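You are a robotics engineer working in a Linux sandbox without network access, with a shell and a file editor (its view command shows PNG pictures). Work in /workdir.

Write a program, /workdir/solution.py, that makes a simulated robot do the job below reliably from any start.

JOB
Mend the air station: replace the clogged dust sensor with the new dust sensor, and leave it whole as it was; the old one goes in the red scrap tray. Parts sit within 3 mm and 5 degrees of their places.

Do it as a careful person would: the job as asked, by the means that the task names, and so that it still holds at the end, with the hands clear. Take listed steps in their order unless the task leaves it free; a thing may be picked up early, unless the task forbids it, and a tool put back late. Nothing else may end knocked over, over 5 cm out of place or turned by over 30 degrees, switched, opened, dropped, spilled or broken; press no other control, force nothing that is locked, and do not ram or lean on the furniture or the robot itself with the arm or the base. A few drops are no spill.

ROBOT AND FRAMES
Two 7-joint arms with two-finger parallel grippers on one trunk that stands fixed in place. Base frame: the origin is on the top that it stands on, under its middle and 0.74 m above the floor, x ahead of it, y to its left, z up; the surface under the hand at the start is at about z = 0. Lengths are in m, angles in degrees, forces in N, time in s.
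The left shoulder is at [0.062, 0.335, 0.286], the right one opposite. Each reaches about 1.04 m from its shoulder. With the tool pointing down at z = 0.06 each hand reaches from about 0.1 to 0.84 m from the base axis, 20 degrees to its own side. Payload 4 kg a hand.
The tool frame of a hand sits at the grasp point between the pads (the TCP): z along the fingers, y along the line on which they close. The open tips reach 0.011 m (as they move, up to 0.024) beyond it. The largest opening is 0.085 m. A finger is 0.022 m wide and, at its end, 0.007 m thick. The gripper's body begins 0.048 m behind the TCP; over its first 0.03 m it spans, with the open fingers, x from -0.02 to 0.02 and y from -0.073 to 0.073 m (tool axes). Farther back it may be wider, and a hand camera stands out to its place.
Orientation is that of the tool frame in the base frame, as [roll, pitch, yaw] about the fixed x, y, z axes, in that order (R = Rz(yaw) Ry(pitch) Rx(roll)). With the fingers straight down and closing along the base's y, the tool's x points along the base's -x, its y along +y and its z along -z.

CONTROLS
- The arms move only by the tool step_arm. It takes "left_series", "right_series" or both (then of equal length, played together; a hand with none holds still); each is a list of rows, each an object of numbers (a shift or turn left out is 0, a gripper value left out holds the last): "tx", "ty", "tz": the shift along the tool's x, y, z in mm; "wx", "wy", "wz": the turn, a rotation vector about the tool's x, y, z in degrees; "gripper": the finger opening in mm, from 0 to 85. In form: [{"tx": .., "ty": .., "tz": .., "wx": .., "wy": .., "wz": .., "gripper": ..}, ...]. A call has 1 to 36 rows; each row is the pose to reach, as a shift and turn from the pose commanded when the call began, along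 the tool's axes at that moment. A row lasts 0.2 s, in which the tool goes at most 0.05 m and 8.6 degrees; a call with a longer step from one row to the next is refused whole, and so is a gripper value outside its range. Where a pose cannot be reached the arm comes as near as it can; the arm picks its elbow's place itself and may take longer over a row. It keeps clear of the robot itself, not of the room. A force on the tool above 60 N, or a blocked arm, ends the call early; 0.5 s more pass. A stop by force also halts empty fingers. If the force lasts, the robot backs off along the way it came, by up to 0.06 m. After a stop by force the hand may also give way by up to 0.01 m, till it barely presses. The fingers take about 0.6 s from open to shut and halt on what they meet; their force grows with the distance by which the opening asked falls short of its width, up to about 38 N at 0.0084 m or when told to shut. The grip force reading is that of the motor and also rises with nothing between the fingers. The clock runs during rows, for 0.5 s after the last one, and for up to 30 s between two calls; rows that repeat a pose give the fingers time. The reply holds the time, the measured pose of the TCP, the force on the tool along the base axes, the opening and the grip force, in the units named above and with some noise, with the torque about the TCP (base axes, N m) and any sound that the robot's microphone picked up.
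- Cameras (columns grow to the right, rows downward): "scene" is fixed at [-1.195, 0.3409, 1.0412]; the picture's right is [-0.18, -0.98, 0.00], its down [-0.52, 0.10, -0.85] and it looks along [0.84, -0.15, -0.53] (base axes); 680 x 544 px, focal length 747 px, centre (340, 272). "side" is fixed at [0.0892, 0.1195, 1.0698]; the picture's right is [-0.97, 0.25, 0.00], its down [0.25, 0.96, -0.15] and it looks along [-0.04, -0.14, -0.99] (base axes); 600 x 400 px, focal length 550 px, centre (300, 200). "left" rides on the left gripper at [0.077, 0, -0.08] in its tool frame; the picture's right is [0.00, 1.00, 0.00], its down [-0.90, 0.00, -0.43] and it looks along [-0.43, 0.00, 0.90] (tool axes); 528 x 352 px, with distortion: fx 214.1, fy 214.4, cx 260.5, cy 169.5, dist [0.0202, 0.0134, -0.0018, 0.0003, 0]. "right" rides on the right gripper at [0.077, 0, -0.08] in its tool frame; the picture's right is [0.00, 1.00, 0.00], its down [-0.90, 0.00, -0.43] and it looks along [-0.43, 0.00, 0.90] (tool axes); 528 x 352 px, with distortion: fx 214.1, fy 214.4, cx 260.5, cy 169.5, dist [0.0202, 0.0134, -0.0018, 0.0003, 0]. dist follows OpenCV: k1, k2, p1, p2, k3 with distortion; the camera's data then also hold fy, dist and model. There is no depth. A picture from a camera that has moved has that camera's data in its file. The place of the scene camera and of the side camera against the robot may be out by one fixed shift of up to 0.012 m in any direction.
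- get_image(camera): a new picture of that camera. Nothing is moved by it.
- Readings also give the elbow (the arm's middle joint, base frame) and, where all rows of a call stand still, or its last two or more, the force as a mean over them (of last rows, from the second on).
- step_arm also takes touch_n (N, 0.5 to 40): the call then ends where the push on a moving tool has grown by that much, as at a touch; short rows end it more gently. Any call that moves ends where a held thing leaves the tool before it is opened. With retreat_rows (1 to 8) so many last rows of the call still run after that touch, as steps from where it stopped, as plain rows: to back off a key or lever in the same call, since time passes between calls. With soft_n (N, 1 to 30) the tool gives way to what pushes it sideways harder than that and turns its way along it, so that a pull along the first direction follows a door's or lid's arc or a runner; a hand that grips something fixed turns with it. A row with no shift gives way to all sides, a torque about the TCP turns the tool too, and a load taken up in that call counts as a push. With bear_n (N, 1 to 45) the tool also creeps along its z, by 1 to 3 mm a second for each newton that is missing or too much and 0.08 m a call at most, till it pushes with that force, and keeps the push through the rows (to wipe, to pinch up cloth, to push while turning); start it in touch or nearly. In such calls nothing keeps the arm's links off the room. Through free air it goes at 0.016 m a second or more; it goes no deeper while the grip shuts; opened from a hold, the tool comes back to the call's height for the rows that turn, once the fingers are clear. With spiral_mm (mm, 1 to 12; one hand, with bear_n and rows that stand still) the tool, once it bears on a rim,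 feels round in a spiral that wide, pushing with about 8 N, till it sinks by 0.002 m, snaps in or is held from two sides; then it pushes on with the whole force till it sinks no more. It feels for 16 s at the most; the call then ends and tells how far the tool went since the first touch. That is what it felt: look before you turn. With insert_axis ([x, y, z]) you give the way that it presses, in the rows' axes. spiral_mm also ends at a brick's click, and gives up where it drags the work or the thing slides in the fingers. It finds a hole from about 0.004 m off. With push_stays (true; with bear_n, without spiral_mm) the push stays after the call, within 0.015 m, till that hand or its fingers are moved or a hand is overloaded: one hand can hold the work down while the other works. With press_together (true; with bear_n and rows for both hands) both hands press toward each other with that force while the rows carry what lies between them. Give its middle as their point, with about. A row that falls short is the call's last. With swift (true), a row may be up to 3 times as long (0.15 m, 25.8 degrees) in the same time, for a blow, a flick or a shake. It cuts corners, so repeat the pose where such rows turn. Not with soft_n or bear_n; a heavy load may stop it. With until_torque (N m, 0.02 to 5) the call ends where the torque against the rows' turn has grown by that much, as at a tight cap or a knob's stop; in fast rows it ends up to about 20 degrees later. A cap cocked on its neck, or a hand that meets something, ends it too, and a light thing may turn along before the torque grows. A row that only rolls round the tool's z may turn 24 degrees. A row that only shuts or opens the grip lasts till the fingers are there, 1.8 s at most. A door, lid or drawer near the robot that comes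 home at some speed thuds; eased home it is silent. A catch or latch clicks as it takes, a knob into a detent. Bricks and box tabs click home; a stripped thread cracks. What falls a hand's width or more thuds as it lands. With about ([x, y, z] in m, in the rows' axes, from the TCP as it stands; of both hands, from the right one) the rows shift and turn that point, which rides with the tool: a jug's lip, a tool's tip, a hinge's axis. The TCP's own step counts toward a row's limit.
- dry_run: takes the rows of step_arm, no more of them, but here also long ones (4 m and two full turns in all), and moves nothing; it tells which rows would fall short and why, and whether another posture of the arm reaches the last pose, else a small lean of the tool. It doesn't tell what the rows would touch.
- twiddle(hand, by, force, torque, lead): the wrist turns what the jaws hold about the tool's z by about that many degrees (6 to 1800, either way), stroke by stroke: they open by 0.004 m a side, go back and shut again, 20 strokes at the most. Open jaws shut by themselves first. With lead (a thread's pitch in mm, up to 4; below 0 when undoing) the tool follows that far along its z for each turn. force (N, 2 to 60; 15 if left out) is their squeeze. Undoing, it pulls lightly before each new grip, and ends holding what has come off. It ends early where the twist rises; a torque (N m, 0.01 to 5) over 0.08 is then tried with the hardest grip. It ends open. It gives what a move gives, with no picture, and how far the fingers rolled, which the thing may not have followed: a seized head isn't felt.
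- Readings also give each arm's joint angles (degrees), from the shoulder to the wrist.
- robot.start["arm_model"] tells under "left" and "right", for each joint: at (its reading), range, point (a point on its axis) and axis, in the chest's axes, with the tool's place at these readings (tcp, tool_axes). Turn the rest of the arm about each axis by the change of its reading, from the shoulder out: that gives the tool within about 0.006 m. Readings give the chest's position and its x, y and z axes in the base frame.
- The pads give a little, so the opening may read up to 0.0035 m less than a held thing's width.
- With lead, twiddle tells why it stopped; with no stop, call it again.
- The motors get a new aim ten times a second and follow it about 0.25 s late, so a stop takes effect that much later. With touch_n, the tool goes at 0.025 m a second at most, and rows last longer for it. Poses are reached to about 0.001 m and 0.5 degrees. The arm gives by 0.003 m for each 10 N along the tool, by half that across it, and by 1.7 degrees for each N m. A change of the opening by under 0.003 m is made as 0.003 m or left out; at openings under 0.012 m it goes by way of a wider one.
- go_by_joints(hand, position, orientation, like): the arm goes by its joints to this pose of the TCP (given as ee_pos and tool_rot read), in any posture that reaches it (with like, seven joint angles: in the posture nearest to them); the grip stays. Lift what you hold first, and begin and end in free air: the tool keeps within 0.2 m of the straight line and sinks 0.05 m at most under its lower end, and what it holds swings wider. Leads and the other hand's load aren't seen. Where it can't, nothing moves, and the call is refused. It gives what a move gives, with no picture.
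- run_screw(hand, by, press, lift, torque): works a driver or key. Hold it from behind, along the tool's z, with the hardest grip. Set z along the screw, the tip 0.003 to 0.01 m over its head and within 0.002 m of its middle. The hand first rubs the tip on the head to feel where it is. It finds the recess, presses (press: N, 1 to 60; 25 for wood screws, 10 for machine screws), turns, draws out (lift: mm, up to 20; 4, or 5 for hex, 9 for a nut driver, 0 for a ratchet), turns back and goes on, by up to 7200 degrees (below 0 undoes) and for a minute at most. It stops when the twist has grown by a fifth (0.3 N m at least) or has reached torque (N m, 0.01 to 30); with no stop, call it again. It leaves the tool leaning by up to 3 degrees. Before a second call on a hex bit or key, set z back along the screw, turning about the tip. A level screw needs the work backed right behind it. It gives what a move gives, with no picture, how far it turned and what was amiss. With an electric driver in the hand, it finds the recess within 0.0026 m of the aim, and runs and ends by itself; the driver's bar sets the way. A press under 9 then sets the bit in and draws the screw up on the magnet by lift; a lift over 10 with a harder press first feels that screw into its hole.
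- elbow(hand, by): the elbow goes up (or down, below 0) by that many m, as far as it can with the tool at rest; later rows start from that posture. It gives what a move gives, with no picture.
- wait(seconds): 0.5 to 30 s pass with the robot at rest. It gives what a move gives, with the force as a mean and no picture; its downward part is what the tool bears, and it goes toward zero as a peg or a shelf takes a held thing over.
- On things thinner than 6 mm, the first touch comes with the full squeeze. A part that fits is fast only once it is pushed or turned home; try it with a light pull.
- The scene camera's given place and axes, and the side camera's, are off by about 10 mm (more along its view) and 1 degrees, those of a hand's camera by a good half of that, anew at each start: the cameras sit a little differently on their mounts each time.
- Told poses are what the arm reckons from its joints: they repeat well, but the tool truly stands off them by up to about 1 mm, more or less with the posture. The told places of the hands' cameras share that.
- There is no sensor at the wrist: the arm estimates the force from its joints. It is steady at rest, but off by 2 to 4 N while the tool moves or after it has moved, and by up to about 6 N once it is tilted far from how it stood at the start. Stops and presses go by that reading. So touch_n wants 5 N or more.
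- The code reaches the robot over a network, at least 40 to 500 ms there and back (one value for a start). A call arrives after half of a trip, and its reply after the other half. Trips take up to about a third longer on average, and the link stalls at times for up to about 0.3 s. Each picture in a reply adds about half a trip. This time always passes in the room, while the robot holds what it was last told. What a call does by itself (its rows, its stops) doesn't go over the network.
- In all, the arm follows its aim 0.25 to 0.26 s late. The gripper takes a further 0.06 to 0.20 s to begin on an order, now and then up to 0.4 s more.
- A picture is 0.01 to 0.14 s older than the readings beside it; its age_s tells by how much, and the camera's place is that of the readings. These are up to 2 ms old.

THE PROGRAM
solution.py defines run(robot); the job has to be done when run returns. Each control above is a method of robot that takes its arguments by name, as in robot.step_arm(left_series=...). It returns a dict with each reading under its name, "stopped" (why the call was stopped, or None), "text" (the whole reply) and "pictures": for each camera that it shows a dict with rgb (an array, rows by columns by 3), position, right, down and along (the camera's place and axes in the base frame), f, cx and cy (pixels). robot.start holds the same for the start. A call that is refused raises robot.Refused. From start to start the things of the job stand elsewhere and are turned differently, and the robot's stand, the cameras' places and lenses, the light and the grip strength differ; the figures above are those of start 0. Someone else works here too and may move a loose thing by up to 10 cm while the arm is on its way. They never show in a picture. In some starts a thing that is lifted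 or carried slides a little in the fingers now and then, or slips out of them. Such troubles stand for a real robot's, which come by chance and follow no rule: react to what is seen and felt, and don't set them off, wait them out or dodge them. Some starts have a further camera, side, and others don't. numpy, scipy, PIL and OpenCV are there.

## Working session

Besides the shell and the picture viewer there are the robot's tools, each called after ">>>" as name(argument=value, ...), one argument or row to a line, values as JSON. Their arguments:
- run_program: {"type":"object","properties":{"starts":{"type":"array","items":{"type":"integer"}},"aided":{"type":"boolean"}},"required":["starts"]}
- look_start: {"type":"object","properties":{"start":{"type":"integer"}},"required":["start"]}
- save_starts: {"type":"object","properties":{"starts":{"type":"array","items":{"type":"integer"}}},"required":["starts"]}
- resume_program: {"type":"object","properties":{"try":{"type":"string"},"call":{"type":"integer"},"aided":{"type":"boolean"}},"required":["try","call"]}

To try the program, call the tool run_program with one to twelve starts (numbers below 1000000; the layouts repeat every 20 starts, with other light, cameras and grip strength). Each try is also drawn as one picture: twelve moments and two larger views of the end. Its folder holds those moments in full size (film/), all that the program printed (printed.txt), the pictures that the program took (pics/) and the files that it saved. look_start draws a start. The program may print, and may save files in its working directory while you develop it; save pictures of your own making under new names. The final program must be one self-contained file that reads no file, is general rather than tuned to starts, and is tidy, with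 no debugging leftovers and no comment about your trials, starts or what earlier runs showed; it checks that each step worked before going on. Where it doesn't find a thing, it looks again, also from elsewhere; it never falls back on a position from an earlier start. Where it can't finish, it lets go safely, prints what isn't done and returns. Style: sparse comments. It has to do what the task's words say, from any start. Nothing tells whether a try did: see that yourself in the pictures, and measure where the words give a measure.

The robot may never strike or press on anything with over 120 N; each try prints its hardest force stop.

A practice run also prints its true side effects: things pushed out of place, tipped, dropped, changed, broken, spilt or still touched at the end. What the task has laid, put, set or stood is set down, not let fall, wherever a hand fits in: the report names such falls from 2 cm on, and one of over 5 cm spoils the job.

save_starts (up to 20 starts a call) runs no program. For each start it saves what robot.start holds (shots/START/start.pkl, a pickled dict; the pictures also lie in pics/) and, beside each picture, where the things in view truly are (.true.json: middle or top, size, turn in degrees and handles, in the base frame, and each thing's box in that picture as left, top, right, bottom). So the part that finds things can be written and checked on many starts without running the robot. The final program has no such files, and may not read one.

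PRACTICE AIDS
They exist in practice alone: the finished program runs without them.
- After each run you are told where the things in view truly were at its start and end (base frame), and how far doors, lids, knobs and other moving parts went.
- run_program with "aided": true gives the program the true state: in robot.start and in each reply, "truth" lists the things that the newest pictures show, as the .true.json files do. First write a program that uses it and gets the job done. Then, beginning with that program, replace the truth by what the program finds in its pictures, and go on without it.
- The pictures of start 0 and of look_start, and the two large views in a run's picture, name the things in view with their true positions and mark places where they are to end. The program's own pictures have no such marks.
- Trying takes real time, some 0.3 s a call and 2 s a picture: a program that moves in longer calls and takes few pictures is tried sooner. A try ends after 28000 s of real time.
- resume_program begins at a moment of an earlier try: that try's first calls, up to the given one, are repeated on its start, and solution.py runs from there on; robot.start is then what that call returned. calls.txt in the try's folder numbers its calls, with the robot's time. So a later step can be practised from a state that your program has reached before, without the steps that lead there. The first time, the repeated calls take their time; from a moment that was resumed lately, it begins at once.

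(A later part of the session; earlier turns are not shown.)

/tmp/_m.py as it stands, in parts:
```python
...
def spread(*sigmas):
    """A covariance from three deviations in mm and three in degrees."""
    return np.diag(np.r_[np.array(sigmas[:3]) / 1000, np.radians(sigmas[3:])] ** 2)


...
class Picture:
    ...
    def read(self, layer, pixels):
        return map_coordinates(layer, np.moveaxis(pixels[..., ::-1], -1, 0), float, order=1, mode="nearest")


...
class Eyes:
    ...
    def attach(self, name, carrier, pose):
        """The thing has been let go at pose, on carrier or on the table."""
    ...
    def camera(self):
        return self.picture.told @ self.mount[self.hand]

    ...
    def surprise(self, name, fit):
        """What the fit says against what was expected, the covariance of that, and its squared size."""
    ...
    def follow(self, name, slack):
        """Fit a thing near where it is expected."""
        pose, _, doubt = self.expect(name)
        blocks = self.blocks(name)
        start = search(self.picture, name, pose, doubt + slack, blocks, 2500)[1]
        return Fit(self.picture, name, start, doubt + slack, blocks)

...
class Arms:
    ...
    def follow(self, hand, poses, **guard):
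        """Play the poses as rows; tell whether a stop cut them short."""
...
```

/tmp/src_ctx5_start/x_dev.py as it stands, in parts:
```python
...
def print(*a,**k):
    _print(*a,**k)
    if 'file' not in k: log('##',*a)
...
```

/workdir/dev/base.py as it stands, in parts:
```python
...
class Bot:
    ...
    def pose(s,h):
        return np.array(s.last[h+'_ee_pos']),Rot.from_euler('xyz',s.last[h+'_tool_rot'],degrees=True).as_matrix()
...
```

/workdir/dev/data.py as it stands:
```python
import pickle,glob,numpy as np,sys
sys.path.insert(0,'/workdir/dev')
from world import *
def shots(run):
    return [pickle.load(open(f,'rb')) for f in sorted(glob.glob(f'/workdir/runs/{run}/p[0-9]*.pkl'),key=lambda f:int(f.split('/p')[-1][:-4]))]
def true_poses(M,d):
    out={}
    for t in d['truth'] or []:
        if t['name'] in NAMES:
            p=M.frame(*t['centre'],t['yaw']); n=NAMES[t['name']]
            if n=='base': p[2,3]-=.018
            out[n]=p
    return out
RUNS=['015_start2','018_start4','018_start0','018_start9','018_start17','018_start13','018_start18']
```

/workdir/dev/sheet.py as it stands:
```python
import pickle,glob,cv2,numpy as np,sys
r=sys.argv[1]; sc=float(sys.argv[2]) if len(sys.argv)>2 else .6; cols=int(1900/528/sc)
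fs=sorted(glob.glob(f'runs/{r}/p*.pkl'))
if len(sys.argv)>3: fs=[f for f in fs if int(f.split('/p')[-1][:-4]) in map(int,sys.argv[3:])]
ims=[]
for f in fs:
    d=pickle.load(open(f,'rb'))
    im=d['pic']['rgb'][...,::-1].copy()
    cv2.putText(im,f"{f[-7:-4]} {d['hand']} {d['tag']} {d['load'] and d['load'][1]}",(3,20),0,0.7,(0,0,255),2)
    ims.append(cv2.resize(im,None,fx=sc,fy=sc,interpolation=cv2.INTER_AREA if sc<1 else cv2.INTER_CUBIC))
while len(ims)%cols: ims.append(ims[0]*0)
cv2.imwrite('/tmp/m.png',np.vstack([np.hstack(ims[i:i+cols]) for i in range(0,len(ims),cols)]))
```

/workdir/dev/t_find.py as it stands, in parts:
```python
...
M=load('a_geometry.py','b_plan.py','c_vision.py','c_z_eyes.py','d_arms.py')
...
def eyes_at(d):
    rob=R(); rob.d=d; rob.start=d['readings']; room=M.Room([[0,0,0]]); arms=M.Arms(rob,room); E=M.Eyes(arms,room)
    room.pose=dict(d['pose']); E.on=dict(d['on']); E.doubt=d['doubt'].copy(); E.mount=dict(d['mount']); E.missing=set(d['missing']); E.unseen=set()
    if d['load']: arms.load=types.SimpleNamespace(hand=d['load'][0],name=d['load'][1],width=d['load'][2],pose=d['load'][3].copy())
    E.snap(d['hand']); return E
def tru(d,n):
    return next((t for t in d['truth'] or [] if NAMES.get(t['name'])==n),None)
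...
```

>>> run_program(
  starts=[301,303,306,310,312,319],
  aided=true,
)

```text
start 301: the program ran to its end; ended at 560 s after 311 calls; force stops 0; side effects: none; picture: runs/023_start301/film.png
truly, at the start (base frame, m): air station base middle [0.144, 0.157, 0.024], turned 161.0 degrees; new dust sensor middle [0.086, -0.063, 0.011], turned -28.0 degrees; air station hood middle [0.144, 0.157, 0.032], turned 161.0 degrees; red scrap tray top [0.221, -0.006, 0.004], turned -126.0 degrees; scrap tray middle [0.221, -0.006, 0.011], turned -126.0 degrees; orange power switch middle [0.506, 0.242, 0.089], slid to 0.0 (shut 0.0, open 0.016); red plug middle [0.448, 0.493, 0.006], turned 135.0 degrees; red plug middle [0.479, 0.462, 0.006], turned 135.0 degrees; green plug middle [0.377, 0.422, 0.006], turned -45.0 degrees; blue patch lead middle [0.366, 0.253, 0.003]; green plug middle [0.408, 0.391, 0.006], turned -45.0 degrees; yellow plug middle [0.512, 0.429, 0.006], turned 135.0 degrees; blue plug middle [0.44, 0.358, 0.006], turned -45.0 degrees; patch chart middle [0.709, 0.161, 0.187], turned -135.0 degrees; yellow plug middle [0.543, 0.398, 0.006], turned 135.0 degrees; blue plug middle [0.471, 0.327, 0.006], turned -45.0 degrees
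truly, at the end (base frame, m): air station base middle [0.144, 0.157, 0.024], turned 161.0 degrees; new dust sensor middle [0.144, 0.157, 0.026], turned -19.0 degrees; air station hood middle [0.144, 0.157, 0.032], turned 161.0 degrees; clogged dust sensor middle [0.221, -0.006, 0.015], turned 145.0 degrees; red scrap tray top [0.221, -0.006, 0.004], turned -126.0 degrees; green plug middle [0.377, 0.422, 0.006], turned -45.0 degrees; red plug middle [0.448, 0.493, 0.006], turned 135.0 degrees; green plug middle [0.408, 0.391, 0.006], turned -45.0 degrees; red plug middle [0.479, 0.462, 0.006], turned 135.0 degrees; blue plug middle [0.44, 0.358, 0.006], turned -45.0 degrees; yellow plug middle [0.512, 0.429, 0.006], turned 135.0 degrees; green patch lead middle [0.303, 0.317, 0.003]; scrap tray middle [0.221, -0.006, 0.011], turned -126.0 degrees; blue plug middle [0.471, 0.327, 0.006], turned -45.0 degrees; yellow plug middle [0.543, 0.398, 0.006], turned 135.0 degrees; blue patch lead middle [0.366, 0.253, 0.003]
truly, parts that move: orange power switch slides from 0 (shut) to 16 (open) mm: 0 at the start, 0 to 0 on the way, 0 at the end
Trouble: injected.
Trouble: injected.
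Trouble: found no way to take the clamp bar.
Trouble: found no way to take the clamp bar.
Trouble: found no way to take the clamp bar.
Trouble: found no way to take the clamp bar.
Trouble: found no way to take the clamp bar.
Trouble: found no way to take the clamp bar.
Trouble: found no way to take the clamp bar.
Trouble: found no way to take the clamp bar.
Trouble: found no way to take the clamp bar.
Trouble: found no way to take the clamp bar.
Trouble: found no way to take the clamp bar.
Trouble: found no way to take the clamp bar.
Trouble: found no way to take the clamp bar.
Trouble: injected.
The air station is mended.

start 303: the program ran to its end; ended at 506 s after 303 calls; force stops 0; side effects: none; picture: runs/023_start303/film.png
truly, at the start (base frame, m): air station base middle [0.254, -0.02, 0.024], turned -83.0 degrees; new dust sensor middle [0.16, -0.143, 0.011], turned -76.0 degrees; air station hood middle [0.254, -0.02, 0.032], turned -83.0 degrees; red scrap tray top [0.417, -0.066, 0.004], turned -9.0 degrees; orange power switch middle [0.436, 0.279, 0.089], slid to 0.0 (shut 0.0, open 0.016); blue patch lead middle [0.33, 0.188, 0.003]; scrap tray middle [0.417, -0.066, 0.011], turned -9.0 degrees; patch chart middle [0.637, 0.365, 0.187], turned -90.0 degrees; green patch lead middle [0.24, 0.188, 0.003]; blue plug middle [0.352, 0.315, 0.006], turned 0.0 degrees; blue plug middle [0.308, 0.315, 0.006], turned 0.0 degrees; green plug middle [0.262, 0.315, 0.006], turned 0.0 degrees; green plug middle [0.218, 0.315, 0.006], turned 0.0 degrees; yellow plug middle [0.352, 0.416, 0.006], turned -180.0 degrees; yellow plug middle [0.308, 0.416, 0.006], turned -180.0 degrees
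truly, at the end (base frame, m): air station base middle [0.254, -0.02, 0.024], turned -83.0 degrees; new dust sensor middle [0.254, -0.021, 0.026], turned -83.0 degrees; air station hood middle [0.254, -0.02, 0.032], turned -83.0 degrees; clogged dust sensor middle [0.417, -0.066, 0.015], turned -69.0 degrees; red scrap tray top [0.417, -0.066, 0.004], turned -9.0 degrees; scrap tray middle [0.417, -0.066, 0.011], turned -9.0 degrees; blue patch lead middle [0.33, 0.188, 0.003]; green patch lead middle [0.24, 0.188, 0.003]; orange power switch middle [0.436, 0.279, 0.089], slid to 0.0 (shut 0.0, open 0.016); green plug middle [0.262, 0.315, 0.006], turned 0.0 degrees; blue plug middle [0.308, 0.315, 0.006], turned 0.0 degrees; green plug middle [0.218, 0.315, 0.006], turned 0.0 degrees; blue plug middle [0.352, 0.315, 0.006], turned 0.0 degrees; red plug middle [0.262, 0.416, 0.006], turned -180.0 degrees; yellow plug middle [0.308, 0.416, 0.006], turned -180.0 degrees
truly, parts that move: orange power switch slides from 0 (shut) to 16 (open) mm: 0 at the start, 0 to 0 on the way, 0 at the end
Trouble: injected.
Trouble: injected.
Trouble: injected.
The air station is mended.

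start 306: the program ran to its end; ended at 503 s after 261 calls; force stops 0; side effects: none; picture: runs/023_start306/film.png
truly, at the start (base frame, m): air station base middle [0.206, 0.011, 0.024], turned -105.0 degrees; new dust sensor middle [0.428, -0.037, 0.011], turned 20.0 degrees; air station hood middle [0.206, 0.011, 0.032], turned -105.0 degrees; red scrap tray top [0.375, -0.147, 0.004], turned 170.0 degrees; orange power switch middle [0.436, 0.279, 0.089], slid to 0.0 (shut 0.0, open 0.016); patch chart middle [0.637, 0.365, 0.187], turned -90.0 degrees; blue patch lead middle [0.33, 0.188, 0.003]; blue plug middle [0.352, 0.315, 0.006], turned 0.0 degrees; scrap tray middle [0.375, -0.147, 0.011], turned 170.0 degrees; blue plug middle [0.308, 0.315, 0.006], turned 0.0 degrees; green patch lead middle [0.24, 0.188, 0.003]; green plug middle [0.262, 0.315, 0.006], turned 0.0 degrees; green plug middle [0.218, 0.315, 0.006], turned 0.0 degrees; yellow plug middle [0.352, 0.416, 0.006], turned -180.0 degrees; yellow plug middle [0.308, 0.416, 0.006], turned -180.0 degrees; red plug middle [0.262, 0.416, 0.006], turned -180.0 degrees
truly, at the end (base frame, m): air station base middle [0.206, 0.01, 0.024], turned -105.0 degrees; new dust sensor middle [0.206, 0.01, 0.026], turned -105.0 degrees; clamp bar middle [0.258, 0.018, 0.005], turned -105.0 degrees; air station hood middle [0.099, -0.14, 0.02], turned -105.0 degrees; clogged dust sensor middle [0.375, -0.148, 0.015], turned -130.0 degrees; red scrap tray top [0.375, -0.147, 0.004], turned 170.0 degrees; green patch lead middle [0.24, 0.188, 0.003]; blue patch lead middle [0.33, 0.188, 0.003]; scrap tray middle [0.375, -0.147, 0.011], turned 170.0 degrees; orange power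 switch middle [0.436, 0.279, 0.089], slid to 0.0 (shut 0.0, open 0.016); green plug middle [0.262, 0.315, 0.006], turned 0.0 degrees; blue plug middle [0.308, 0.315, 0.006], turned 0.0 degrees; green plug middle [0.218, 0.315, 0.006], turned 0.0 degrees; blue plug middle [0.352, 0.315, 0.006], turned 0.0 degrees; orange t-shirt middle [0.078, -0.514, 0.026], its own corners (two of the hem, then the upper outer ends) [[0.06, -0.506, 0.001], [0.094, -0.565, 0.001], [0.116, -0.601, 0.005], [0.012, -0.441, 0.001]], the middle of its top edge [0.079, -0.629, 0.001], 24% lying open; red plug middle [0.262, 0.416, 0.006], turned -180.0 degrees
truly, parts that move: orange power switch slides from 0 (shut) to 16 (open) mm: 0 at the start, 0 to 0 on the way, 0 at the end
Trouble: injected.
Trouble: injected.
Trouble: injected.
Trouble: found no way to take the clamp bar.
Trouble: found no way to take the clamp bar.
Trouble: found no way to take the clamp bar.
Trouble: found no way to take the clamp bar.
Trouble: found no way to take the clamp bar.
Trouble: found no way to take the clamp bar.
Trouble: found no way to take the clamp bar.
Trouble: found no way to take the clamp bar.
Trouble: found no way to take the clamp bar.
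Trouble: found no way to take the clamp bar.
Trouble: found no way to take the clamp bar.
Trouble: found no way to take the clamp bar.
Trouble: found no way to take the clamp bar.
Trouble: found no way to take the clamp bar.
Trouble: found no way to take the clamp bar.
Trouble: found no way to take the clamp bar.
Trouble: found no way to take the clamp bar.
Trouble: found no way to take the clamp bar.
Trouble: found no way to take the clamp bar.
Trouble: found no way to take the clamp bar.
Trouble: found no way to take the clamp bar.
Trouble: found no way to take the clamp bar.
Not done: the clamp bar is not on its posts; the hood is not snapped on.

start 310: the program ran to its end; ended at 440 s after 242 calls; force stops 0; side effects: none; picture: runs/023_start310/film.png
truly, at the start (base frame, m): air station base middle [0.316, 0.093, 0.024], turned -104.0 degrees; new dust sensor middle [0.147, 0.201, 0.011], turned -88.0 degrees; air station hood middle [0.316, 0.093, 0.032], turned -104.0 degrees; red scrap tray top [0.237, -0.059, 0.004], turned 70.0 degrees; red plug middle [0.55, 0.462, 0.006], turned 135.0 degrees; red plug middle [0.519, 0.493, 0.006], turned 135.0 degrees; yellow plug middle [0.582, 0.429, 0.006], turned 135.0 degrees; yellow plug middle [0.613, 0.398, 0.006], turned 135.0 degrees; green plug middle [0.478, 0.391, 0.006], turned -45.0 degrees; green plug middle [0.447, 0.422, 0.006], turned -45.0 degrees; blue plug middle [0.511, 0.358, 0.006], turned -45.0 degrees; blue plug middle [0.542, 0.327, 0.006], turned -45.0 degrees; orange power switch middle [0.576, 0.242, 0.089], slid to 0.0 (shut 0.0, open 0.016); green patch lead middle [0.374, 0.317, 0.003]; blue patch lead middle [0.437, 0.253, 0.003]; patch chart middle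 [0.78, 0.161, 0.187], turned -135.0 degrees
truly, at the end (base frame, m): air station base middle [0.316, 0.093, 0.024], turned -104.0 degrees; new dust sensor middle [0.317, 0.093, 0.026], turned -104.0 degrees; air station hood middle [0.316, 0.093, 0.032], turned -104.0 degrees; clogged dust sensor middle [0.237, -0.058, 0.015], turned -49.0 degrees; red scrap tray top [0.237, -0.059, 0.004], turned 70.0 degrees; green plug middle [0.447, 0.422, 0.006], turned -45.0 degrees; green plug middle [0.478, 0.391, 0.006], turned -45.0 degrees; green patch lead middle [0.374, 0.317, 0.003]; scrap tray middle [0.237, -0.059, 0.011], turned 70.0 degrees; blue patch lead middle [0.437, 0.253, 0.003]; orange power switch middle [0.576, 0.242, 0.089], slid to 0.0 (shut 0.0, open 0.016)
truly, parts that move: orange power switch slides from 0 (shut) to 16 (open) mm: 0 at the start, 0 to 0 on the way, 0 at the end
Trouble: injected.
Trouble: injected.
Trouble: injected.
The air station is mended.

start 312: the program ran to its end; ended at 2134 s after 1071 calls; force stops 0; side effects: none; picture: runs/023_start312/film.png
truly, at the start (base frame, m): air station base middle [0.193, 0.137, 0.024], turned -180.0 degrees; new dust sensor middle [0.319, 0.032, 0.011], turned -124.0 degrees; air station hood middle [0.193, 0.137, 0.032], turned -180.0 degrees; red scrap tray top [0.257, -0.055, 0.004], turned 28.0 degrees; scrap tray middle [0.257, -0.055, 0.011], turned 28.0 degrees; red plug middle [0.519, 0.493, 0.006], turned 135.0 degrees; green plug middle [0.447, 0.422, 0.006], turned -45.0 degrees; red plug middle [0.55, 0.462, 0.006], turned 135.0 degrees; green plug middle [0.478, 0.391, 0.006], turned -45.0 degrees; yellow plug middle [0.582, 0.429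, 0.006], turned 135.0 degrees; blue plug middle [0.511, 0.358, 0.006], turned -45.0 degrees; yellow plug middle [0.613, 0.398, 0.006], turned 135.0 degrees; orange power switch middle [0.576, 0.242, 0.089], slid to 0.0 (shut 0.0, open 0.016); blue plug middle [0.542, 0.327, 0.006], turned -45.0 degrees; green patch lead middle [0.374, 0.317, 0.003]; blue patch lead middle [0.437, 0.253, 0.003]
truly, at the end (base frame, m): air station base middle [0.193, 0.137, 0.024], turned -180.0 degrees; new dust sensor middle [0.193, 0.137, 0.026], turned -180.0 degrees; clamp bar middle [0.193, 0.137, 0.042], turned -179.0 degrees; air station hood middle [0.137, 0.297, 0.051], turned 123.0 degrees; clogged dust sensor middle [0.259, -0.055, 0.015], turned 148.0 degrees; red scrap tray top [0.257, -0.055, 0.004], turned 28.0 degrees; green patch lead middle [0.374, 0.317, 0.003]; blue patch lead middle [0.437, 0.253, 0.003]; scrap tray middle [0.257, -0.055, 0.011], turned 28.0 degrees; green plug middle [0.447, 0.422, 0.006], turned -45.0 degrees; green plug middle [0.478, 0.391, 0.006], turned -45.0 degrees; blue plug middle [0.511, 0.358, 0.006], turned -45.0 degrees; orange power switch middle [0.576, 0.242, 0.089], slid to 0.0 (shut 0.0, open 0.016); blue plug middle [0.542, 0.327, 0.006], turned -45.0 degrees
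truly, parts that move: orange power switch slides from 0 (shut) to 16 (open) mm: 0 at the start, 0 to 0 on the way, 0 at the end
Trouble: injected.
Trouble: injected.
Trouble: no free way for the right hand.
Trouble: the hood is not to be seen where it was.
Trouble: found no way to take the hood.
Trouble: step_arm was refused: row 1 steps farther than a row can; nothing moved.
Trouble: step_arm was refused: row 1 steps farther than a row can; nothing moved.
Trouble: the fingers did not close on the hood.
Trouble: no free way for the right hand.
Trouble: found no way to take the hood.
Trouble: the fingers did not close on the hood.
Trouble: found no way to take the hood.
Trouble: found no way to take the hood.
Trouble: the right hand did not get where it was sent.
Trouble: found no way to take the hood.
Trouble: step_arm was refused: row 1 steps farther than a row can; nothing moved.
Trouble: found no way to take the hood.
Trouble: the hood is not to be seen where it was.
Trouble: the hood is not to be seen where it was.
Trouble: the left hand did not get where it was sent.
Trouble: found no way to take the hood.
Not done: the hood is not snapped on.

start 319: the program ran to its end; ended at 1193 s after 567 calls; force stops 0; side effects: as hood is still touched; picture: runs/023_start319/film.png
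truly, at the start (base frame, m): air station base middle [0.22, 0.111, 0.024], turned -126.0 degrees; new dust sensor middle [0.135, 0.011, 0.011], turned -101.0 degrees; air station hood middle [0.22, 0.111, 0.032], turned -126.0 degrees; red scrap tray top [0.33, 0.04, 0.004], turned 42.0 degrees; orange power switch middle [0.541, 0.207, 0.089], slid to 0.0 (shut 0.0, open 0.016); scrap tray middle [0.33, 0.04, 0.011], turned 42.0 degrees; green plug middle [0.412, 0.386, 0.006], turned -45.0 degrees; green plug middle [0.443, 0.355, 0.006], turned -45.0 degrees; blue plug middle [0.476, 0.323, 0.006], turned -45.0 degrees; green patch lead middle [0.338, 0.281, 0.003]; red plug middle [0.483, 0.458, 0.006], turned 135.0 degrees; blue plug middle [0.507, 0.292, 0.006], turned -45.0 degrees; red plug middle [0.515, 0.427, 0.006], turned 135.0 degrees; yellow plug middle [0.547, 0.394, 0.006], turned 135.0 degrees; blue patch lead middle [0.402, 0.218, 0.003]; yellow plug middle [0.578, 0.363, 0.006], turned 135.0 degrees
truly, at the end (base frame, m): air station base middle [0.235, 0.109, 0.024], turned -137.0 degrees; new dust sensor middle [0.235, 0.108, 0.026], turned -137.0 degrees; clamp bar middle [0.235, 0.109, 0.042], turned -138.0 degrees; air station hood middle [0.233, -0.046, 0.117], turned 115.0 degrees; clogged dust sensor middle [0.329, 0.04, 0.015], turned -78.0 degrees; red scrap tray top [0.33, 0.04, 0.004], turned 42.0 degrees; scrap tray middle [0.33, 0.04, 0.011], turned 42.0 degrees; blue patch lead middle [0.402, 0.218, 0.003]; green patch lead middle [0.338, 0.281, 0.003]; orange power switch middle [0.541, 0.207, 0.089], slid to 0.0 (shut 0.0, open 0.016); green plug middle [0.412, 0.386, 0.006], turned -45.0 degrees; red plug middle [0.483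, 0.458, 0.006], turned 135.0 degrees; blue plug middle [0.507, 0.292, 0.006], turned -45.0 degrees
truly, parts that move: orange power switch slides from 0 (shut) to 16 (open) mm: 0 at the start, 0 to 0 on the way, 0 at the end
Trouble: injected.
Trouble: injected.
Trouble: the hood is not to be seen where it was.
Trouble: the fingers did not close on the hood.
Trouble: the hood is not to be seen where it was.
Trouble: the fingers did not close on the hood.
Trouble: the right hand did not get where it was sent.
Trouble: the right hand did not get where it was sent.
Traceback (most recent call last):
  File "solution.py", line 1891, in run
    try: Job(robot).run()
         ~~~~~~~~~~~~~~^^
  File "solution.py", line 1816, in run
    if step():
       ~~~~^^
  File "solution.py", line 1747, in advance
    self.put()
    ~~~~~~~~^^
  File "solution.py", line 1586, in put
    if self.hover(local, destination):
       ~~~~~~~~~~^^^^^^^^^^^^^^^^^^^^
  File "solution.py", line 1606, in hover
    if self.watch_from(load.hand, [raised(self.tool_for(local, destination), rise - .05)], goal[:3, 3]):
       ~~~~~~~~~~~~~~~^^^^^^^^^^^^^^^^^^^^^^^^^^^^^^^^^^^^^^^^^^^^^^^^^^^^^^^^^^^^^^^^^^^^^^^^^^^^^^^^^
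  File "solution.py", line 1423, in watch_from
    self.arms.go(hand, views[cost.argmin()])
    ~~~~~~~~~~~~^^^^^^^^^^^^^^^^^^^^^^^^^^^^
  File "solution.py", line 1334, in go
    self.travel(hand, way)
    ~~~~~~~~~~~^^^^^^^^^^^
  File "solution.py", line 1901, in _dropping
    if key in s.plan and len(way)>5:
       ^^^^^^^^^^^^^
TypeError: unhashable type: 'list'
```

```bash
cd /workdir && for s in 301 303 306 310; do echo == $s; grep -E "^(##|settle|transfer)" runs/023_start$s/log.txt | uniq | awk '!seen[$0]++' | cut -c1-120 | head -24; done
```

```text
== 301
## plan {('hood', None), ('bar', 'base'), ('bar', None)} [0.7805 0.6406 0.6462]
## DROP ('hood', None) [0.197 0.138 0.079]
## Trouble: injected.
settle hood None [0.1876 0.1597 0.0439] 27 27 0.0239
transfer hood None 3.2 ('right', 0.057, 30)
settle hood None [0.188  0.1599 0.0437] 27 27 0.0237
settle hood None [0.1881 0.16   0.0435] 27 27 0.0235
transfer bar None 1.5 ('right', 0.016, 0)
## DROP ('bar', None) [0.161 0.082 0.052]
settle bar None [0.1628 0.0847 0.0053] 0 0 0.0003
transfer old tray 0.1 ('right', 0.034, 0)
transfer new base 2.2 ('right', 0.034, 8)
transfer bar base 100.0 None
## Trouble: found no way to take the clamp bar.
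settle bar None [0.1629 0.0846 0.0057] 2 2 0.0007
settle bar None [0.1629 0.0847 0.0068] 3 3 0.0018
settle bar None [0.1629 0.0849 0.0052] 3 3 0.0002
settle bar None [0.1628 0.0847 0.0054] 0 0 0.0004
settle bar None [0.163  0.085  0.0043] 3 3 -0.0007
settle bar None [0.1628 0.0845 0.0059] 4 4 0.0009
settle bar None [0.163  0.0849 0.0043] 3 3 -0.0007
settle bar None [0.163  0.0847 0.0046] 2 2 -0.0004
settle bar None [0.1629 0.0846 0.0056] 2 2 0.0006
settle bar None [0.1628 0.0843 0.0057] 6 6 0.0007
== 303
## plan {('new', 'base'), ('old', 'tray'), ('bar', None)} [-0.1765  0.4344  0.6225]
transfer bar None 0.9 ('left', 0.016, 0)
## DROP ('bar', None) [ 0.238 -0.013  0.063]
## Trouble: injected.
settle bar None [ 0.2374 -0.011   0.0413] 1 1 0.0363
transfer bar None 1.3 ('left', 0.016, 0)
transfer old tray 0.1 ('left', 0.034, 0)
## DROP ('old', 'tray') [ 0.272 -0.02   0.069]
settle old None [ 0.2671 -0.0172  0.032 ] 6 6 0.021
transfer old tray 0.4 ('left', 0.034, 0)
transfer new base 0.0 ('left', 0.034, 0)
## DROP ('new', 'base') [ 0.213 -0.04   0.065]
settle new None [ 0.1531 -0.0469  0.011 ] 178 2 0.0
transfer new None 37.8 ('left', 0.044, 150)
settle new None [ 0.1527 -0.0469  0.0109] 179 1 -0.0001
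settle new None [ 0.1522 -0.0465  0.0106] 179 1 -0.0004
settle new None [ 0.419  -0.1772  0.0152] 79 12 -0.0018
transfer new None 6.6 ('left', 0.044, 70)
settle new None [ 0.4167 -0.1755  0.0167] 90 0 -0.0003
transfer new None 8.8 ('left', 0.044, 80)
settle new None [ 0.4165 -0.1752  0.0167] 90 0 -0.0003
settle new None [ 0.4165 -0.1754  0.0168] 91 1 -0.0002
settle new None [ 0.4152 -0.1732  0.0106] 0 0 -0.0004
transfer new base 0.2 ('left', 0.034, 0)
== 306
## plan {('new', 'base'), ('bar', None), ('old', 'tray')} [-0.1549 -0.3505  0.8223]
transfer bar None 0.9 ('left', 0.016, 0)
## DROP ('bar', None) [0.259 0.02  0.057]
## Trouble: injected.
settle bar None [0.2596 0.0183 0.0049] 0 0 -0.0001
transfer old tray 0.0 ('left', 0.034, 0)
## DROP ('old', 'tray') [ 0.255 -0.02   0.067]
settle old None [ 0.3275 -0.0459  0.0102] 2 2 -0.0008
transfer new base 0.5 ('left', 0.034, 0)
## DROP ('new', 'base') [0.277 0.031 0.067]
settle new None [0.2923 0.0563 0.0262] 90 23 0.0042
transfer new None 10.4 ('left', 0.022, 90)
settle new None [0.2932 0.0552 0.0262] 90 19 0.0042
settle new None [0.2935 0.0559 0.0271] 89 21 0.0051
settle new None [0.3364 0.0114 0.0112] 0 0 0.0002
transfer new base 0.1 ('left', 0.034, 0)
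transfer bar base 100.0 None
## Trouble: found no way to take the clamp bar.
settle bar None [0.2571 0.018  0.0064] 8 8 0.0014
transfer bar None 100.0 None
settle bar None [0.2571 0.018  0.006 ] 8 8 0.001
settle bar None [0.2572 0.018  0.0058] 7 7 0.0008
settle bar None [0.257  0.0178 0.0065] 9 9 0.0015
settle bar None [0.2571 0.0179 0.0061] 7 7 0.0011
== 310
## plan {('bar', None), ('bar', 'base'), ('hood', None)} [0.7721 0.4699 0.8123]
## DROP ('hood', None) [0.326 0.075 0.079]
## Trouble: injected.
settle hood None [0.3341 0.0938 0.0425] 27 27 0.0225
transfer hood None 9.3 ('right', 0.057, 10)
settle hood None [0.3344 0.0937 0.0427] 27 27 0.0227
settle hood None [0.3338 0.0936 0.0419] 28 28 0.0219
transfer bar None 0.9 ('right', 0.016, 0)
## DROP ('bar', None) [0.262 0.072 0.057]
settle bar None [0.2094 0.0918 0.0055] 0 0 0.0005
transfer old tray 0.2 ('right', 0.034, 0)
transfer new base 0.1 ('right', 0.034, 0)
transfer bar base 0.8 ('right', 0.016, 0)
## DROP ('bar', 'base') [0.287 0.05  0.063]
settle bar None [0.2986 0.0208 0.0158] 16 16 0.0108
transfer bar None 2.0 ('right', 0.016, 10)
settle bar None [0.2974 0.0195 0.0129] 10 10 0.0079
settle bar None [0.2977 0.0196 0.0143] 12 12 0.0093
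transfer bar base 0.9 ('right', 0.016, 0)
transfer hood base 0.3 ('right', 0.057, 8)
## The air station is mended.
```

```bash
cd /workdir && for s in 312 319; do echo == $s; grep -E "^(##|settle|transfer|set down|  p.*hood \[)" runs/023_start$s/log.txt | awk '/DROP .*hood/{f=1} f' | grep -v "{" | sed -E 's/np.float64//g; s/ s[0-9.]+ v[0-9.]+ c[0-9.]+//g' | cut -c1-130 | head -48; done
```

```text
== 312
## DROP ('hood', None) [0.184 0.098 0.079]
## Trouble: injected.
settle hood None [0.1353 0.005  0.0207] 180 0 0.0007
  p11 c80 r recover<run | hood x1 |hood [ 0.4 -0.3  0. ] -0.3 t180 u0.5 CHANGE  
transfer bar None 0.9 ('right', 0.016, 0)
set down bar 0.0008
transfer old tray 0.1 ('right', 0.034, 0)
set down old 0.0027
transfer new base 0.2 ('right', 0.034, 0)
transfer bar base 0.7 ('right', 0.016, 0)
## DROP ('bar', 'base') [0.141 0.136 0.066]
## Trouble: injected.
settle bar None [0.1122 0.1384 0.0177] 15 15 0.0127
transfer bar None 1.8 ('right', 0.016, 10)
settle bar None [0.1089 0.1388 0.0126] 10 10 0.0076
settle bar None [0.1085 0.1385 0.0124] 11 11 0.0074
set down bar 0.0008
transfer bar base 0.8 ('right', 0.016, 0)
transfer hood None 41.0 ('right', 0.057, 140)
settle hood None [0.1366 0.0046 0.0217] 179 1 0.0017
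  p42 c216 r reach | hood x10 |hood [ 1.  -0.3  0. ] -0.1 t180 u0.3 2.9s 
settle hood None [0.1365 0.0047 0.0216] 179 1 0.0016
  p43 c218 r reach | hood x9 |hood [ 0.8 -0.1  0. ] -0.3 t180 u0.3 2.5s 
  p44 c230 r hover | hood x2 |hood [-0.1 -0.3  0.3] -89.1 t90 u0.3  
  p45 c232 r hover | hood x1 |hood [0.6 0.2 0.2] 85.1 t90 u0.3  
set down hood -0.0004
settle hood None [0.2008 0.3006 0.0497] 90 0 -0.0008
  p46 c237 r confirm<let_go | hood x2 |hood [ 0.9  0.5 -0.5] -67.0 t90 u0.3 7.4s 
transfer hood None 9.5 ('right', 0.057, 80)
settle hood None [0.1903 0.2628 0.0508] 133 43 0.0003
  p47 c241 r reach | hood x0 |hood [ -9.6 -37.3  -0.2] 2.9 t90 u0.3 CHANGE 7.0s 
transfer hood None 27.6 ('right', 0.057, 120)
settle hood None [0.2011 0.2997 0.0509] 91 1 0.0004
  p48 c244 r reach | hood x1 |hood [ 1.   0.2 -0.5] -67.0 t90 u0.3 CHANGE 5.7s 
transfer hood None 9.4 ('right', 0.057, 80)
settle hood None [0.1894 0.262  0.0509] 133 43 0.0004
  p49 c247 r reach | hood x0 |hood [-10.6 -38.   -0.1] 2.2 t90 u0.3 CHANGE 6.5s 
transfer hood None 27.6 ('right', 0.057, 120)
settle hood None [0.1962 0.2935 0.0803] 118 33 0.0298
  p50 c250 r reach | hood x0 |hood [-3.8 -6.5 29.3] -29.1 t90 u0.3 CHANGE 5.5s 
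transfer hood None 21.1 ('left', 0.057, 90)
settle hood None [0.1947 0.2399 0.0325] 138 42 0.0125
  p54 c276 l reach | hood x0 |hood [ -5.4 -60.1 -18.5] -85.2 t90 u1.0 CHANGE 8.5s 
transfer hood None 73.2 ('right', 0.057, 170)
settle hood None [0.1937 0.2634 0.0533] 97 8 0.0028
  p55 c288 r reach | hood x0 |hood [ 0.7 -0.6  0.3] -3.5 t98 u0.3 CHANGE 5.9s 
transfer hood None 10.7 ('right', 0.057, 80)
## Trouble: no free way for the right hand.
== 319
## DROP ('hood', None) [0.169 0.135 0.079]
## Trouble: injected.
settle hood None [0.0825 0.1884 0.0217] 179 1 0.0017
  p11 c73 r search<advance | hood x5 |hood [-0.9  1.6  0. ] -0.8 t180 u0.8 CHANGE  
transfer bar None 1.2 ('right', 0.016, 0)
set down bar -0.0004
transfer old tray 0.2 ('right', 0.034, 0)
set down old 0.0041
transfer new base 2.4 ('right', 0.034, 16)
transfer bar base 0.7 ('right', 0.016, 0)
## DROP ('bar', 'base') [0.199 0.033 0.06 ]
## Trouble: injected.
settle bar None [0.2002 0.0217 0.0082] 89 1 0.0002
transfer bar None 12.1 ('right', 0.01, 90)
settle bar None [0.1997 0.0213 0.0096] 88 4 0.0016
settle bar None [0.2008 0.0216 0.0094] 87 3 0.0014
set down bar 0.0002
settle bar None [ 0.2235 -0.0698  0.0075] 91 1 -0.0005
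transfer bar None 11.0 ('right', 0.01, 90)
settle bar None [ 0.2253 -0.0695  0.0098] 94 5 0.0018
settle bar None [ 0.2203 -0.0703  0.01  ] 92 8 0.002
set down bar -0.0035
settle bar None [ 0.205  -0.0516  0.0044] 0 0 -0.0006
transfer bar base 0.9 ('right', 0.016, 0)
transfer hood None 51.8 ('right', 0.057, 170)
settle hood None [0.0831 0.1877 0.022 ] 180 0 0.002
  p48 c230 r reach | hood x6 |hood [0.1 0.6 0. ] -0.5 t180 u0.5 6.5s 
settle hood None [0.0828 0.1882 0.0213] 180 0 0.0013
  p49 c232 r reach | hood x2 |hood [-0.4  0.8  0. ] -0.4 t180 u0.5 5.6s 
  p50 c239 r hover | hood x7 |hood [-1.7 -1.2 -2.7] -0.6 t180 u0.5  
  p51 c244 r hover |  |hood [-1.8 -2.  -3.5] -0.6 t176 u0.5  
set down hood -0.0004
settle hood None [0.2015 0.3015 0.0212] 179 1 0.0012
  p52 c249 r confirm<let_go | hood x5 |hood [0.5 0.2 0. ] -0.5 t180 u0.5 6.9s 
transfer hood None 41.1 ('right', 0.057, 140)
settle hood None [0.2012 0.3012 0.0213] 180 0 0.0013
  p53 c253 r reach | hood x4 |hood [0.5 0.4 0. ] -0.4 t180 u0.5 5.7s 
settle hood None [0.2016 0.3014 0.0222] 179 1 0.0022
  p54 c256 r reach | hood x6 |hood [0.4 0.3 0. ] -0.5 t180 u0.4 5.8s 
  p55 c269 r hover | hood x2 |hood [-0.4 -1.  -0.6] 71.7 t90 u0.4  
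  p56 c271 r hover | hood x5 |hood [1.1 1.6 1. ] 6.5 t88 u0.4  
set down hood 0.0005
  p57 c276 r confirm<let_go |  |hood [ 1.8  2.3 -0.5] 7.1 t90 u0.4  
settle hood None [ 0.1652 -0.0528  0.0488] 90 1 -0.0017
  p59 c285 r search<advance | hood x11 |hood [-1.   1.6 -0.5] -22.0 t90 u0.4 CHANGE  
transfer hood None 9.6 ('right', 0.057, 80)
settle hood None [ 0.1574 -0.056   0.0489] 78 12 -0.0016
  p60 c289 r reach | hood x0 |hood [-9.6 -1.2 -2.1] -11.7 t90 u0.4 CHANGE 6.7s 
```

```bash
cd /workdir && ls runs | tr '\n' ' '; echo; grep -l "left the tool" runs/*/trace.txt runs/*/printed.txt runs/*/calls.txt runs/*/log.txt 2>/dev/null; grep -h "left the tool" runs/0[01]*/trace.txt runs/020*/trace.txt | cut -c1-170; sed -n 90,97p runs/022_start210/trace.txt | cut -c1-170;  sed -n 157,162p runs/020_start100/trace.txt | cut -c1-170; sed -n 356,362p runs/020_start100/trace.txt | cut -c1-170; for f in runs/019*/log.txt runs/020*/log.txt runs/022*/log.txt; do echo $f $(grep -E "^  p.*(hover|seat)" $f | grep -oE "(hood|bar|old|new) s[0-9.]+ v[0-9.]+ c[0-9.]+ x[0-9]+" | awk '{x=substr($5,2); if (x+0>12) print $1,$5}'); done
```

```text
002_start4 003_start4 004_start14 005_start14 006_start14 007_start14 008_start14 009_start14 010_start14 011_start14 012_start14 013_start14 014_start2 015_start2 015_start4 016_start4 017_start0 017_start17 017_start4 017_start9 018_start0 018_start13 018_start17 018_start18 018_start4 018_start9 019_start18 019_start2 020_start100 020_start103 020_start105 020_start109 020_start111 020_start113 020_start116 020_start117 021_start100 022_start200 022_start201 022_start206 022_start207 022_start208 022_start210 022_start212 022_start214 022_start215 022_start219 023_start301 023_start303 023_start306 023_start310 023_start312 023_start319 
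runs/018_start13/trace.txt
runs/018_start18/trace.txt
runs/020_start100/trace.txt
runs/020_start105/trace.txt
runs/020_start109/trace.txt
runs/020_start113/trace.txt
runs/022_start207/trace.txt
runs/022_start210/trace.txt
runs/022_start212/trace.txt
runs/022_start214/trace.txt
runs/022_start215/trace.txt
runs/022_start219/trace.txt
runs/023_start310/trace.txt
runs/023_start312/trace.txt
runs/023_start319/trace.txt
runs/006_start14/printed.txt
48 106.0 straight<open_station<run right 1 [0.3893, -0.0384, 0.032] [180.0, 27.9, -71.1] F [1.4, -1.6, 1.2] op 0.0685 0.5 oF [2.3, -0.5, -0.2] ['stopped in row 1 (right h
45 98.0 straight<open_station<run left 1 [0.282, 0.055, 0.0362] [-179.8, 38.0, -164.2] F [1.6, -1.9, -0.4] op 0.0684 0.1 oF [-0.5, 0.6, -0.4] ['stopped in row 1 (left han
162 349.9 travel<go<watch_from<hover left 19 [0.1174, -0.1453, 0.0813] [-179.9, 15.9, -128.0] F [-0.5, -0.1, 0.8] op 0.0 24.5 oF [1.7, 0.5, -1.6] ['stopped in row 1 (left
209 470.9 straight<rise<lift<take_up right 5 [0.273, -0.1931, 0.0694] [-179.7, -0.1, 133.4] F [1.7, -1.7, -0.4] op 0.0 23.0 oF [-2.1, -2.4, -0.8] ['stopped in row 5 (righ
362 824.5 travel<go<watch_from<hover right 13 [0.1102, 0.1093, 0.0949] [-180.0, 0.2, 70.5] F [1.3, 1.1, -3.3] op 0.0 26.1 oF [-1.0, 0.7, 0.0] ['stopped in row 13 (right h
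42 96.6 straight<open_station<advance<run left 1 [0.256, 0.1353, 0.0359] [-179.7, 28.2, 16.6] F [-1.1, -1.6, 1.5] op 0.0688 0.1 oF [-3.1, 0.7, -1.4] ['stopped in row 1 (l
54 89.0 straight<open_station<advance<run right 1 [0.1889, 0.1732, 0.0352] [-179.9, 27.8, -161.0] F [1.3, 1.5, -2.9] op 0.0685 0.1 oF [-0.4, 0.7, -2.8] ['stopped in row 1
43 93.0 straight<open_station<advance<run right 1 [0.3923, -0.0376, 0.0323] [-179.9, 27.6, -70.6] F [-2.0, -0.3, -1.1] op 0.0681 0.1 oF [2.6, -1.5, 0.2] ['stopped in row 
90 162.0 travel<go<reach<transfer right 4 [0.3173, 0.0924, 0.0931] [-179.9, 0.0, 75.2] F [-1.1, 0.3, -2.3] op 0.05 0.0 oF [-0.3, -0.2, -0.4] 
91 image right
92 163.1 straight<reach<transfer<advance right 1 [0.3177, 0.0918, 0.0812] [-179.9, -0.1, 75.2] F [-1.5, 1.2, -0.5] op 0.05 0.0 oF [-0.3, -0.2, -0.3] 
93 166.1 feel<reach<transfer<advance right 12 [0.3183, 0.0917, 0.0474] [179.8, 0.3, 74.7] F [-0.2, 1.4, -1.3] op 0.05 0.0 oF [-0.4, -0.2, -0.4] 
94 167.8 fingers<close_on<transfer<advance<run right 1 [0.3183, 0.0918, 0.0484] [179.8, 0.3, 74.7] F [-0.9, 2.1, -1.5] op 0.034 27.5 oF [-0.3, -0.2, -0.3] 
95 169.3 straight<rise<lift<put right 4 [0.3186, 0.0918, 0.0562] [179.8, 0.3, 74.7] F [0.0, 1.1, -2.2] op 0.034 27.3 oF [-0.3, -0.2, -0.3] 
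96 171.0 straight<rise<lift<put right 5 [0.319, 0.0917, 0.0937] [179.8, 0.2, 74.7] F [0.7, 1.4, -1.9] op 0.0229 0.1 oF [-0.3, -0.1, -0.4] ['stopped in row 5 (right hand):
97 172.6 fingers<recover<run<run<<module> right 1 [0.319, 0.0917, 0.0939] [179.8, 0.2, 74.7] F [0.8, 1.3, -2.0] op 0.0847 0.0 oF [-0.3, -0.1, -0.4] 
157 339.5 straight<reach<transfer<advance left 1 [0.1181, -0.1453, 0.0691] [-180.0, 16.0, -127.4] F [1.3, 0.6, 0.4] op 0.05 0.1 oF [1.7, 0.6, -1.6] 
158 342.9 feel<reach<transfer<advance left 12 [0.1171, -0.1454, 0.0351] [-180.0, 16.0, -128.0] F [1.6, -0.8, -0.1] op 0.05 0.0 oF [1.6, 0.6, -1.5] 
159 344.9 fingers<close_on<transfer<advance<run left 1 [0.1172, -0.1456, 0.0351] [-179.9, 16.0, -128.0] F [1.8, -1.0, 0.2] op 0.034 33.1 oF [1.7, 0.5, -1.6] 
160 346.7 straight<rise<lift<take_up left 4 [0.1174, -0.145, 0.0427] [-180.0, 16.0, -128.0] F [1.0, 0.0, -1.3] op 0.034 33.6 oF [1.6, 0.5, -1.5] 
161 348.7 straight<rise<lift<take_up left 5 [0.1175, -0.1451, 0.0782] [-180.0, 15.9, -128.0] F [-0.1, 1.3, -0.7] op 0.0319 2.3 oF [1.6, 0.5, -1.6] 
162 349.9 travel<go<watch_from<hover left 19 [0.1174, -0.1453, 0.0813] [-179.9, 15.9, -128.0] F [-0.5, -0.1, 0.8] op 0.0 24.5 oF [1.7, 0.5, -1.6] ['stopped in row 1 (left
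356 image right
357 812.5 straight<reach<transfer<advance right 1 [0.1862, 0.2891, 0.0673] [-180.0, 0.0, 42.0] F [2.4, -1.2, -1.2] op 0.0504 0.0 oF [-0.9, 0.8, 0.0] 
358 815.8 feel<reach<transfer<advance right 12 [0.1867, 0.2883, 0.0316] [-180.0, 0.0, 42.1] F [-0.8, -0.6, -0.2] op 0.0504 0.0 oF [-0.9, 0.8, 0.1] 
359 817.2 fingers<close_on<transfer<advance<run right 1 [0.1868, 0.2884, 0.033] [-180.0, -0.1, 42.1] F [-0.4, 0.5, -0.8] op 0.034 33.3 oF [-0.8, 0.8, 0.0] 
360 818.9 straight<rise<lift<take_up right 4 [0.1869, 0.2889, 0.0404] [-179.9, -0.1, 42.1] F [-0.9, -0.7, -2.5] op 0.034 32.9 oF [-0.9, 0.8, 0.0] 
361 821.0 straight<rise<lift<take_up right 5 [0.187, 0.2892, 0.0757] [-180.0, -0.1, 42.0] F [-0.4, -0.8, -1.2] op 0.034 32.2 oF [-1.0, 0.8, 0.0] 
362 824.5 travel<go<watch_from<hover right 13 [0.1102, 0.1093, 0.0949] [-180.0, 0.2, 70.5] F [1.3, 1.1, -3.3] op 0.0 26.1 oF [-1.0, 0.7, 0.0] ['stopped in row 13 (right h
runs/019_start18/log.txt
runs/019_start2/log.txt
runs/020_start100/log.txt
runs/020_start103/log.txt
runs/020_start105/log.txt
runs/020_start109/log.txt
runs/020_start111/log.txt
runs/020_start113/log.txt
runs/020_start116/log.txt
runs/020_start117/log.txt
runs/022_start200/log.txt
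runs/022_start201/log.txt
runs/022_start206/log.txt
runs/022_start207/log.txt
runs/022_start208/log.txt
runs/022_start210/log.txt
runs/022_start212/log.txt
runs/022_start214/log.txt
runs/022_start215/log.txt
runs/022_start219/log.txt
```

```bash
cd /workdir && python dev/sheet.py 023_start312 .75 46 47 48 49 50 54 && grep -E "^find" runs/023_start312/log.txt | sed -E 's/np.float64//g; s/[()]//g' | sed -n 8,14p | cut -c1-150
```

```text
find hood [0.73, 14, 1.0, 1.0, 0.69, 12, 1.0, 1.0, 0.69, 7, 1.0, 1.0, 0.64, 8, 1.0, 0.97]
find hood [1.0, 13, 0.42, 1.0, 0.97, 12, 0.71, 1.0, 0.81, 8, 0.71, 1.0, 0.77, 7, 0.67, 1.0]
find hood [0.74, 15, 1.0, 1.0, 0.74, 15, 1.0, 0.98, 0.72, 13, 1.0, 1.0, 0.72, 13, 1.0, 0.89]
find hood [0.97, 12, 0.42, 1.0, 0.78, 7, 0.71, 1.0, 0.74, 11, 0.74, 0.54, 0.71, 10, 0.82, 0.76]
find hood [0.75, 15, 1.0, 0.62, 0.75, 15, 1.0, 0.62, 0.7, 13, 1.0, 0.62, 0.68, 11, 1.0, 0.62]
find hood [0.81, 16, 0.83, 0.92, 0.69, 8, 0.67, 0.58, 0.62, 7, 0.92, 0.81, 0.62, 6, 0.81, 0.91]
find hood [0.84, 12, 0.57, 0.93, 0.84, 12, 0.57, 0.93, 0.84, 12, 0.57, 0.93, 0.72, 7, 0.52, 0.93]
```

View /tmp/m.png

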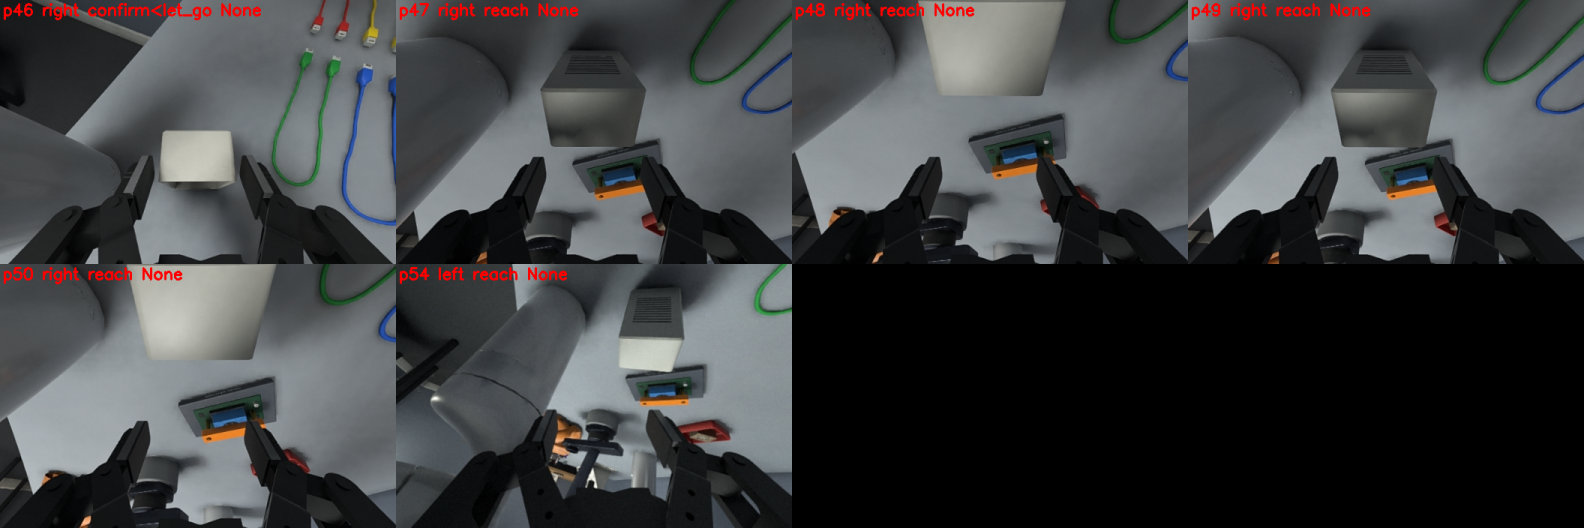

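```bash
cd /workdir && cat > /tmp/t7.py <<'EOF'
import sys; sys.path.insert(0,'/workdir/dev')
from t_find import *
S=shots('023_start312'); ref=S[46]['pose']['hood']
for i in (46,47,48,49,50,54):
    d=S[i-1]; E=eyes_at(d); 
    if i>47: E.room.pose['hood']=ref.copy(); E.attach('hood',None,ref.copy())
    f=E.follow('hood',M.spread(2.5,2.5,1,1,1,2.5)); T=tru(d,'hood')
    print(i,round(f.support,2),round(f.share,2),round(f.colour,2),round(E.surprise('hood',f)[2]),np.round(1000*((E.camera()@f.pose)[:3,3]-T['centre']),1))
EOF
python /tmp/t7.py; grep -n "Trouble" runs/023_start312/log.txt | head -0; python - <<'EOF'
import re
L=open('/workdir/runs/023_start312/calls.txt').read().split('\n'); print(L[:2]); print([l[:150] for l in L if 'efus' in l][:3])
T=open('/workdir/runs/023_start312/trace.txt').read().split('\n')
for i,l in enumerate(T):
    if 'recover' in l and 'recover' not in T[i-1] and i>290: print(T[i-2][:230]); print(T[i-1][:300]); print()
    if i>480: break
EOF
```

```text
46 0.92 1.0 1.0 2 [ 0.7  0.6 -1.3]
47 0.75 1.0 0.96 4 [1.1 0.7 0.4]
48 0.97 0.42 1.0 1 [ 0.6  0.7 -0.2]
49 0.64 1.0 0.96 11 [0.9 0.1 0.7]
50 0.97 0.42 1.0 1 [ 0.8  0.2 -0.2]
54 0.81 1.0 0.5 1 [-0.2 -0.5 -0.2]
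['1 0.1 s get_image', '2 0.8 s get_image']
[]
290 507.8 travel<_dropping<make_room<go left 2 [0.3973, 0.42, 0.2032] [-180.0, -0.1, 65.2] F [0.6, 1.2, 0.4] op 0.0728 0.1 oF [1.0, -0.2, 0.4] 
291 509.1 swing<travel<_dropping<make_room<go left None [0.3396, 0.4051, 0.2498] [-180.0, -0.1, 65.2] F [1.1, 0.0, -0.4] op 0.0728 0.0 oF [1.0, -0.2, 0.3] 
```

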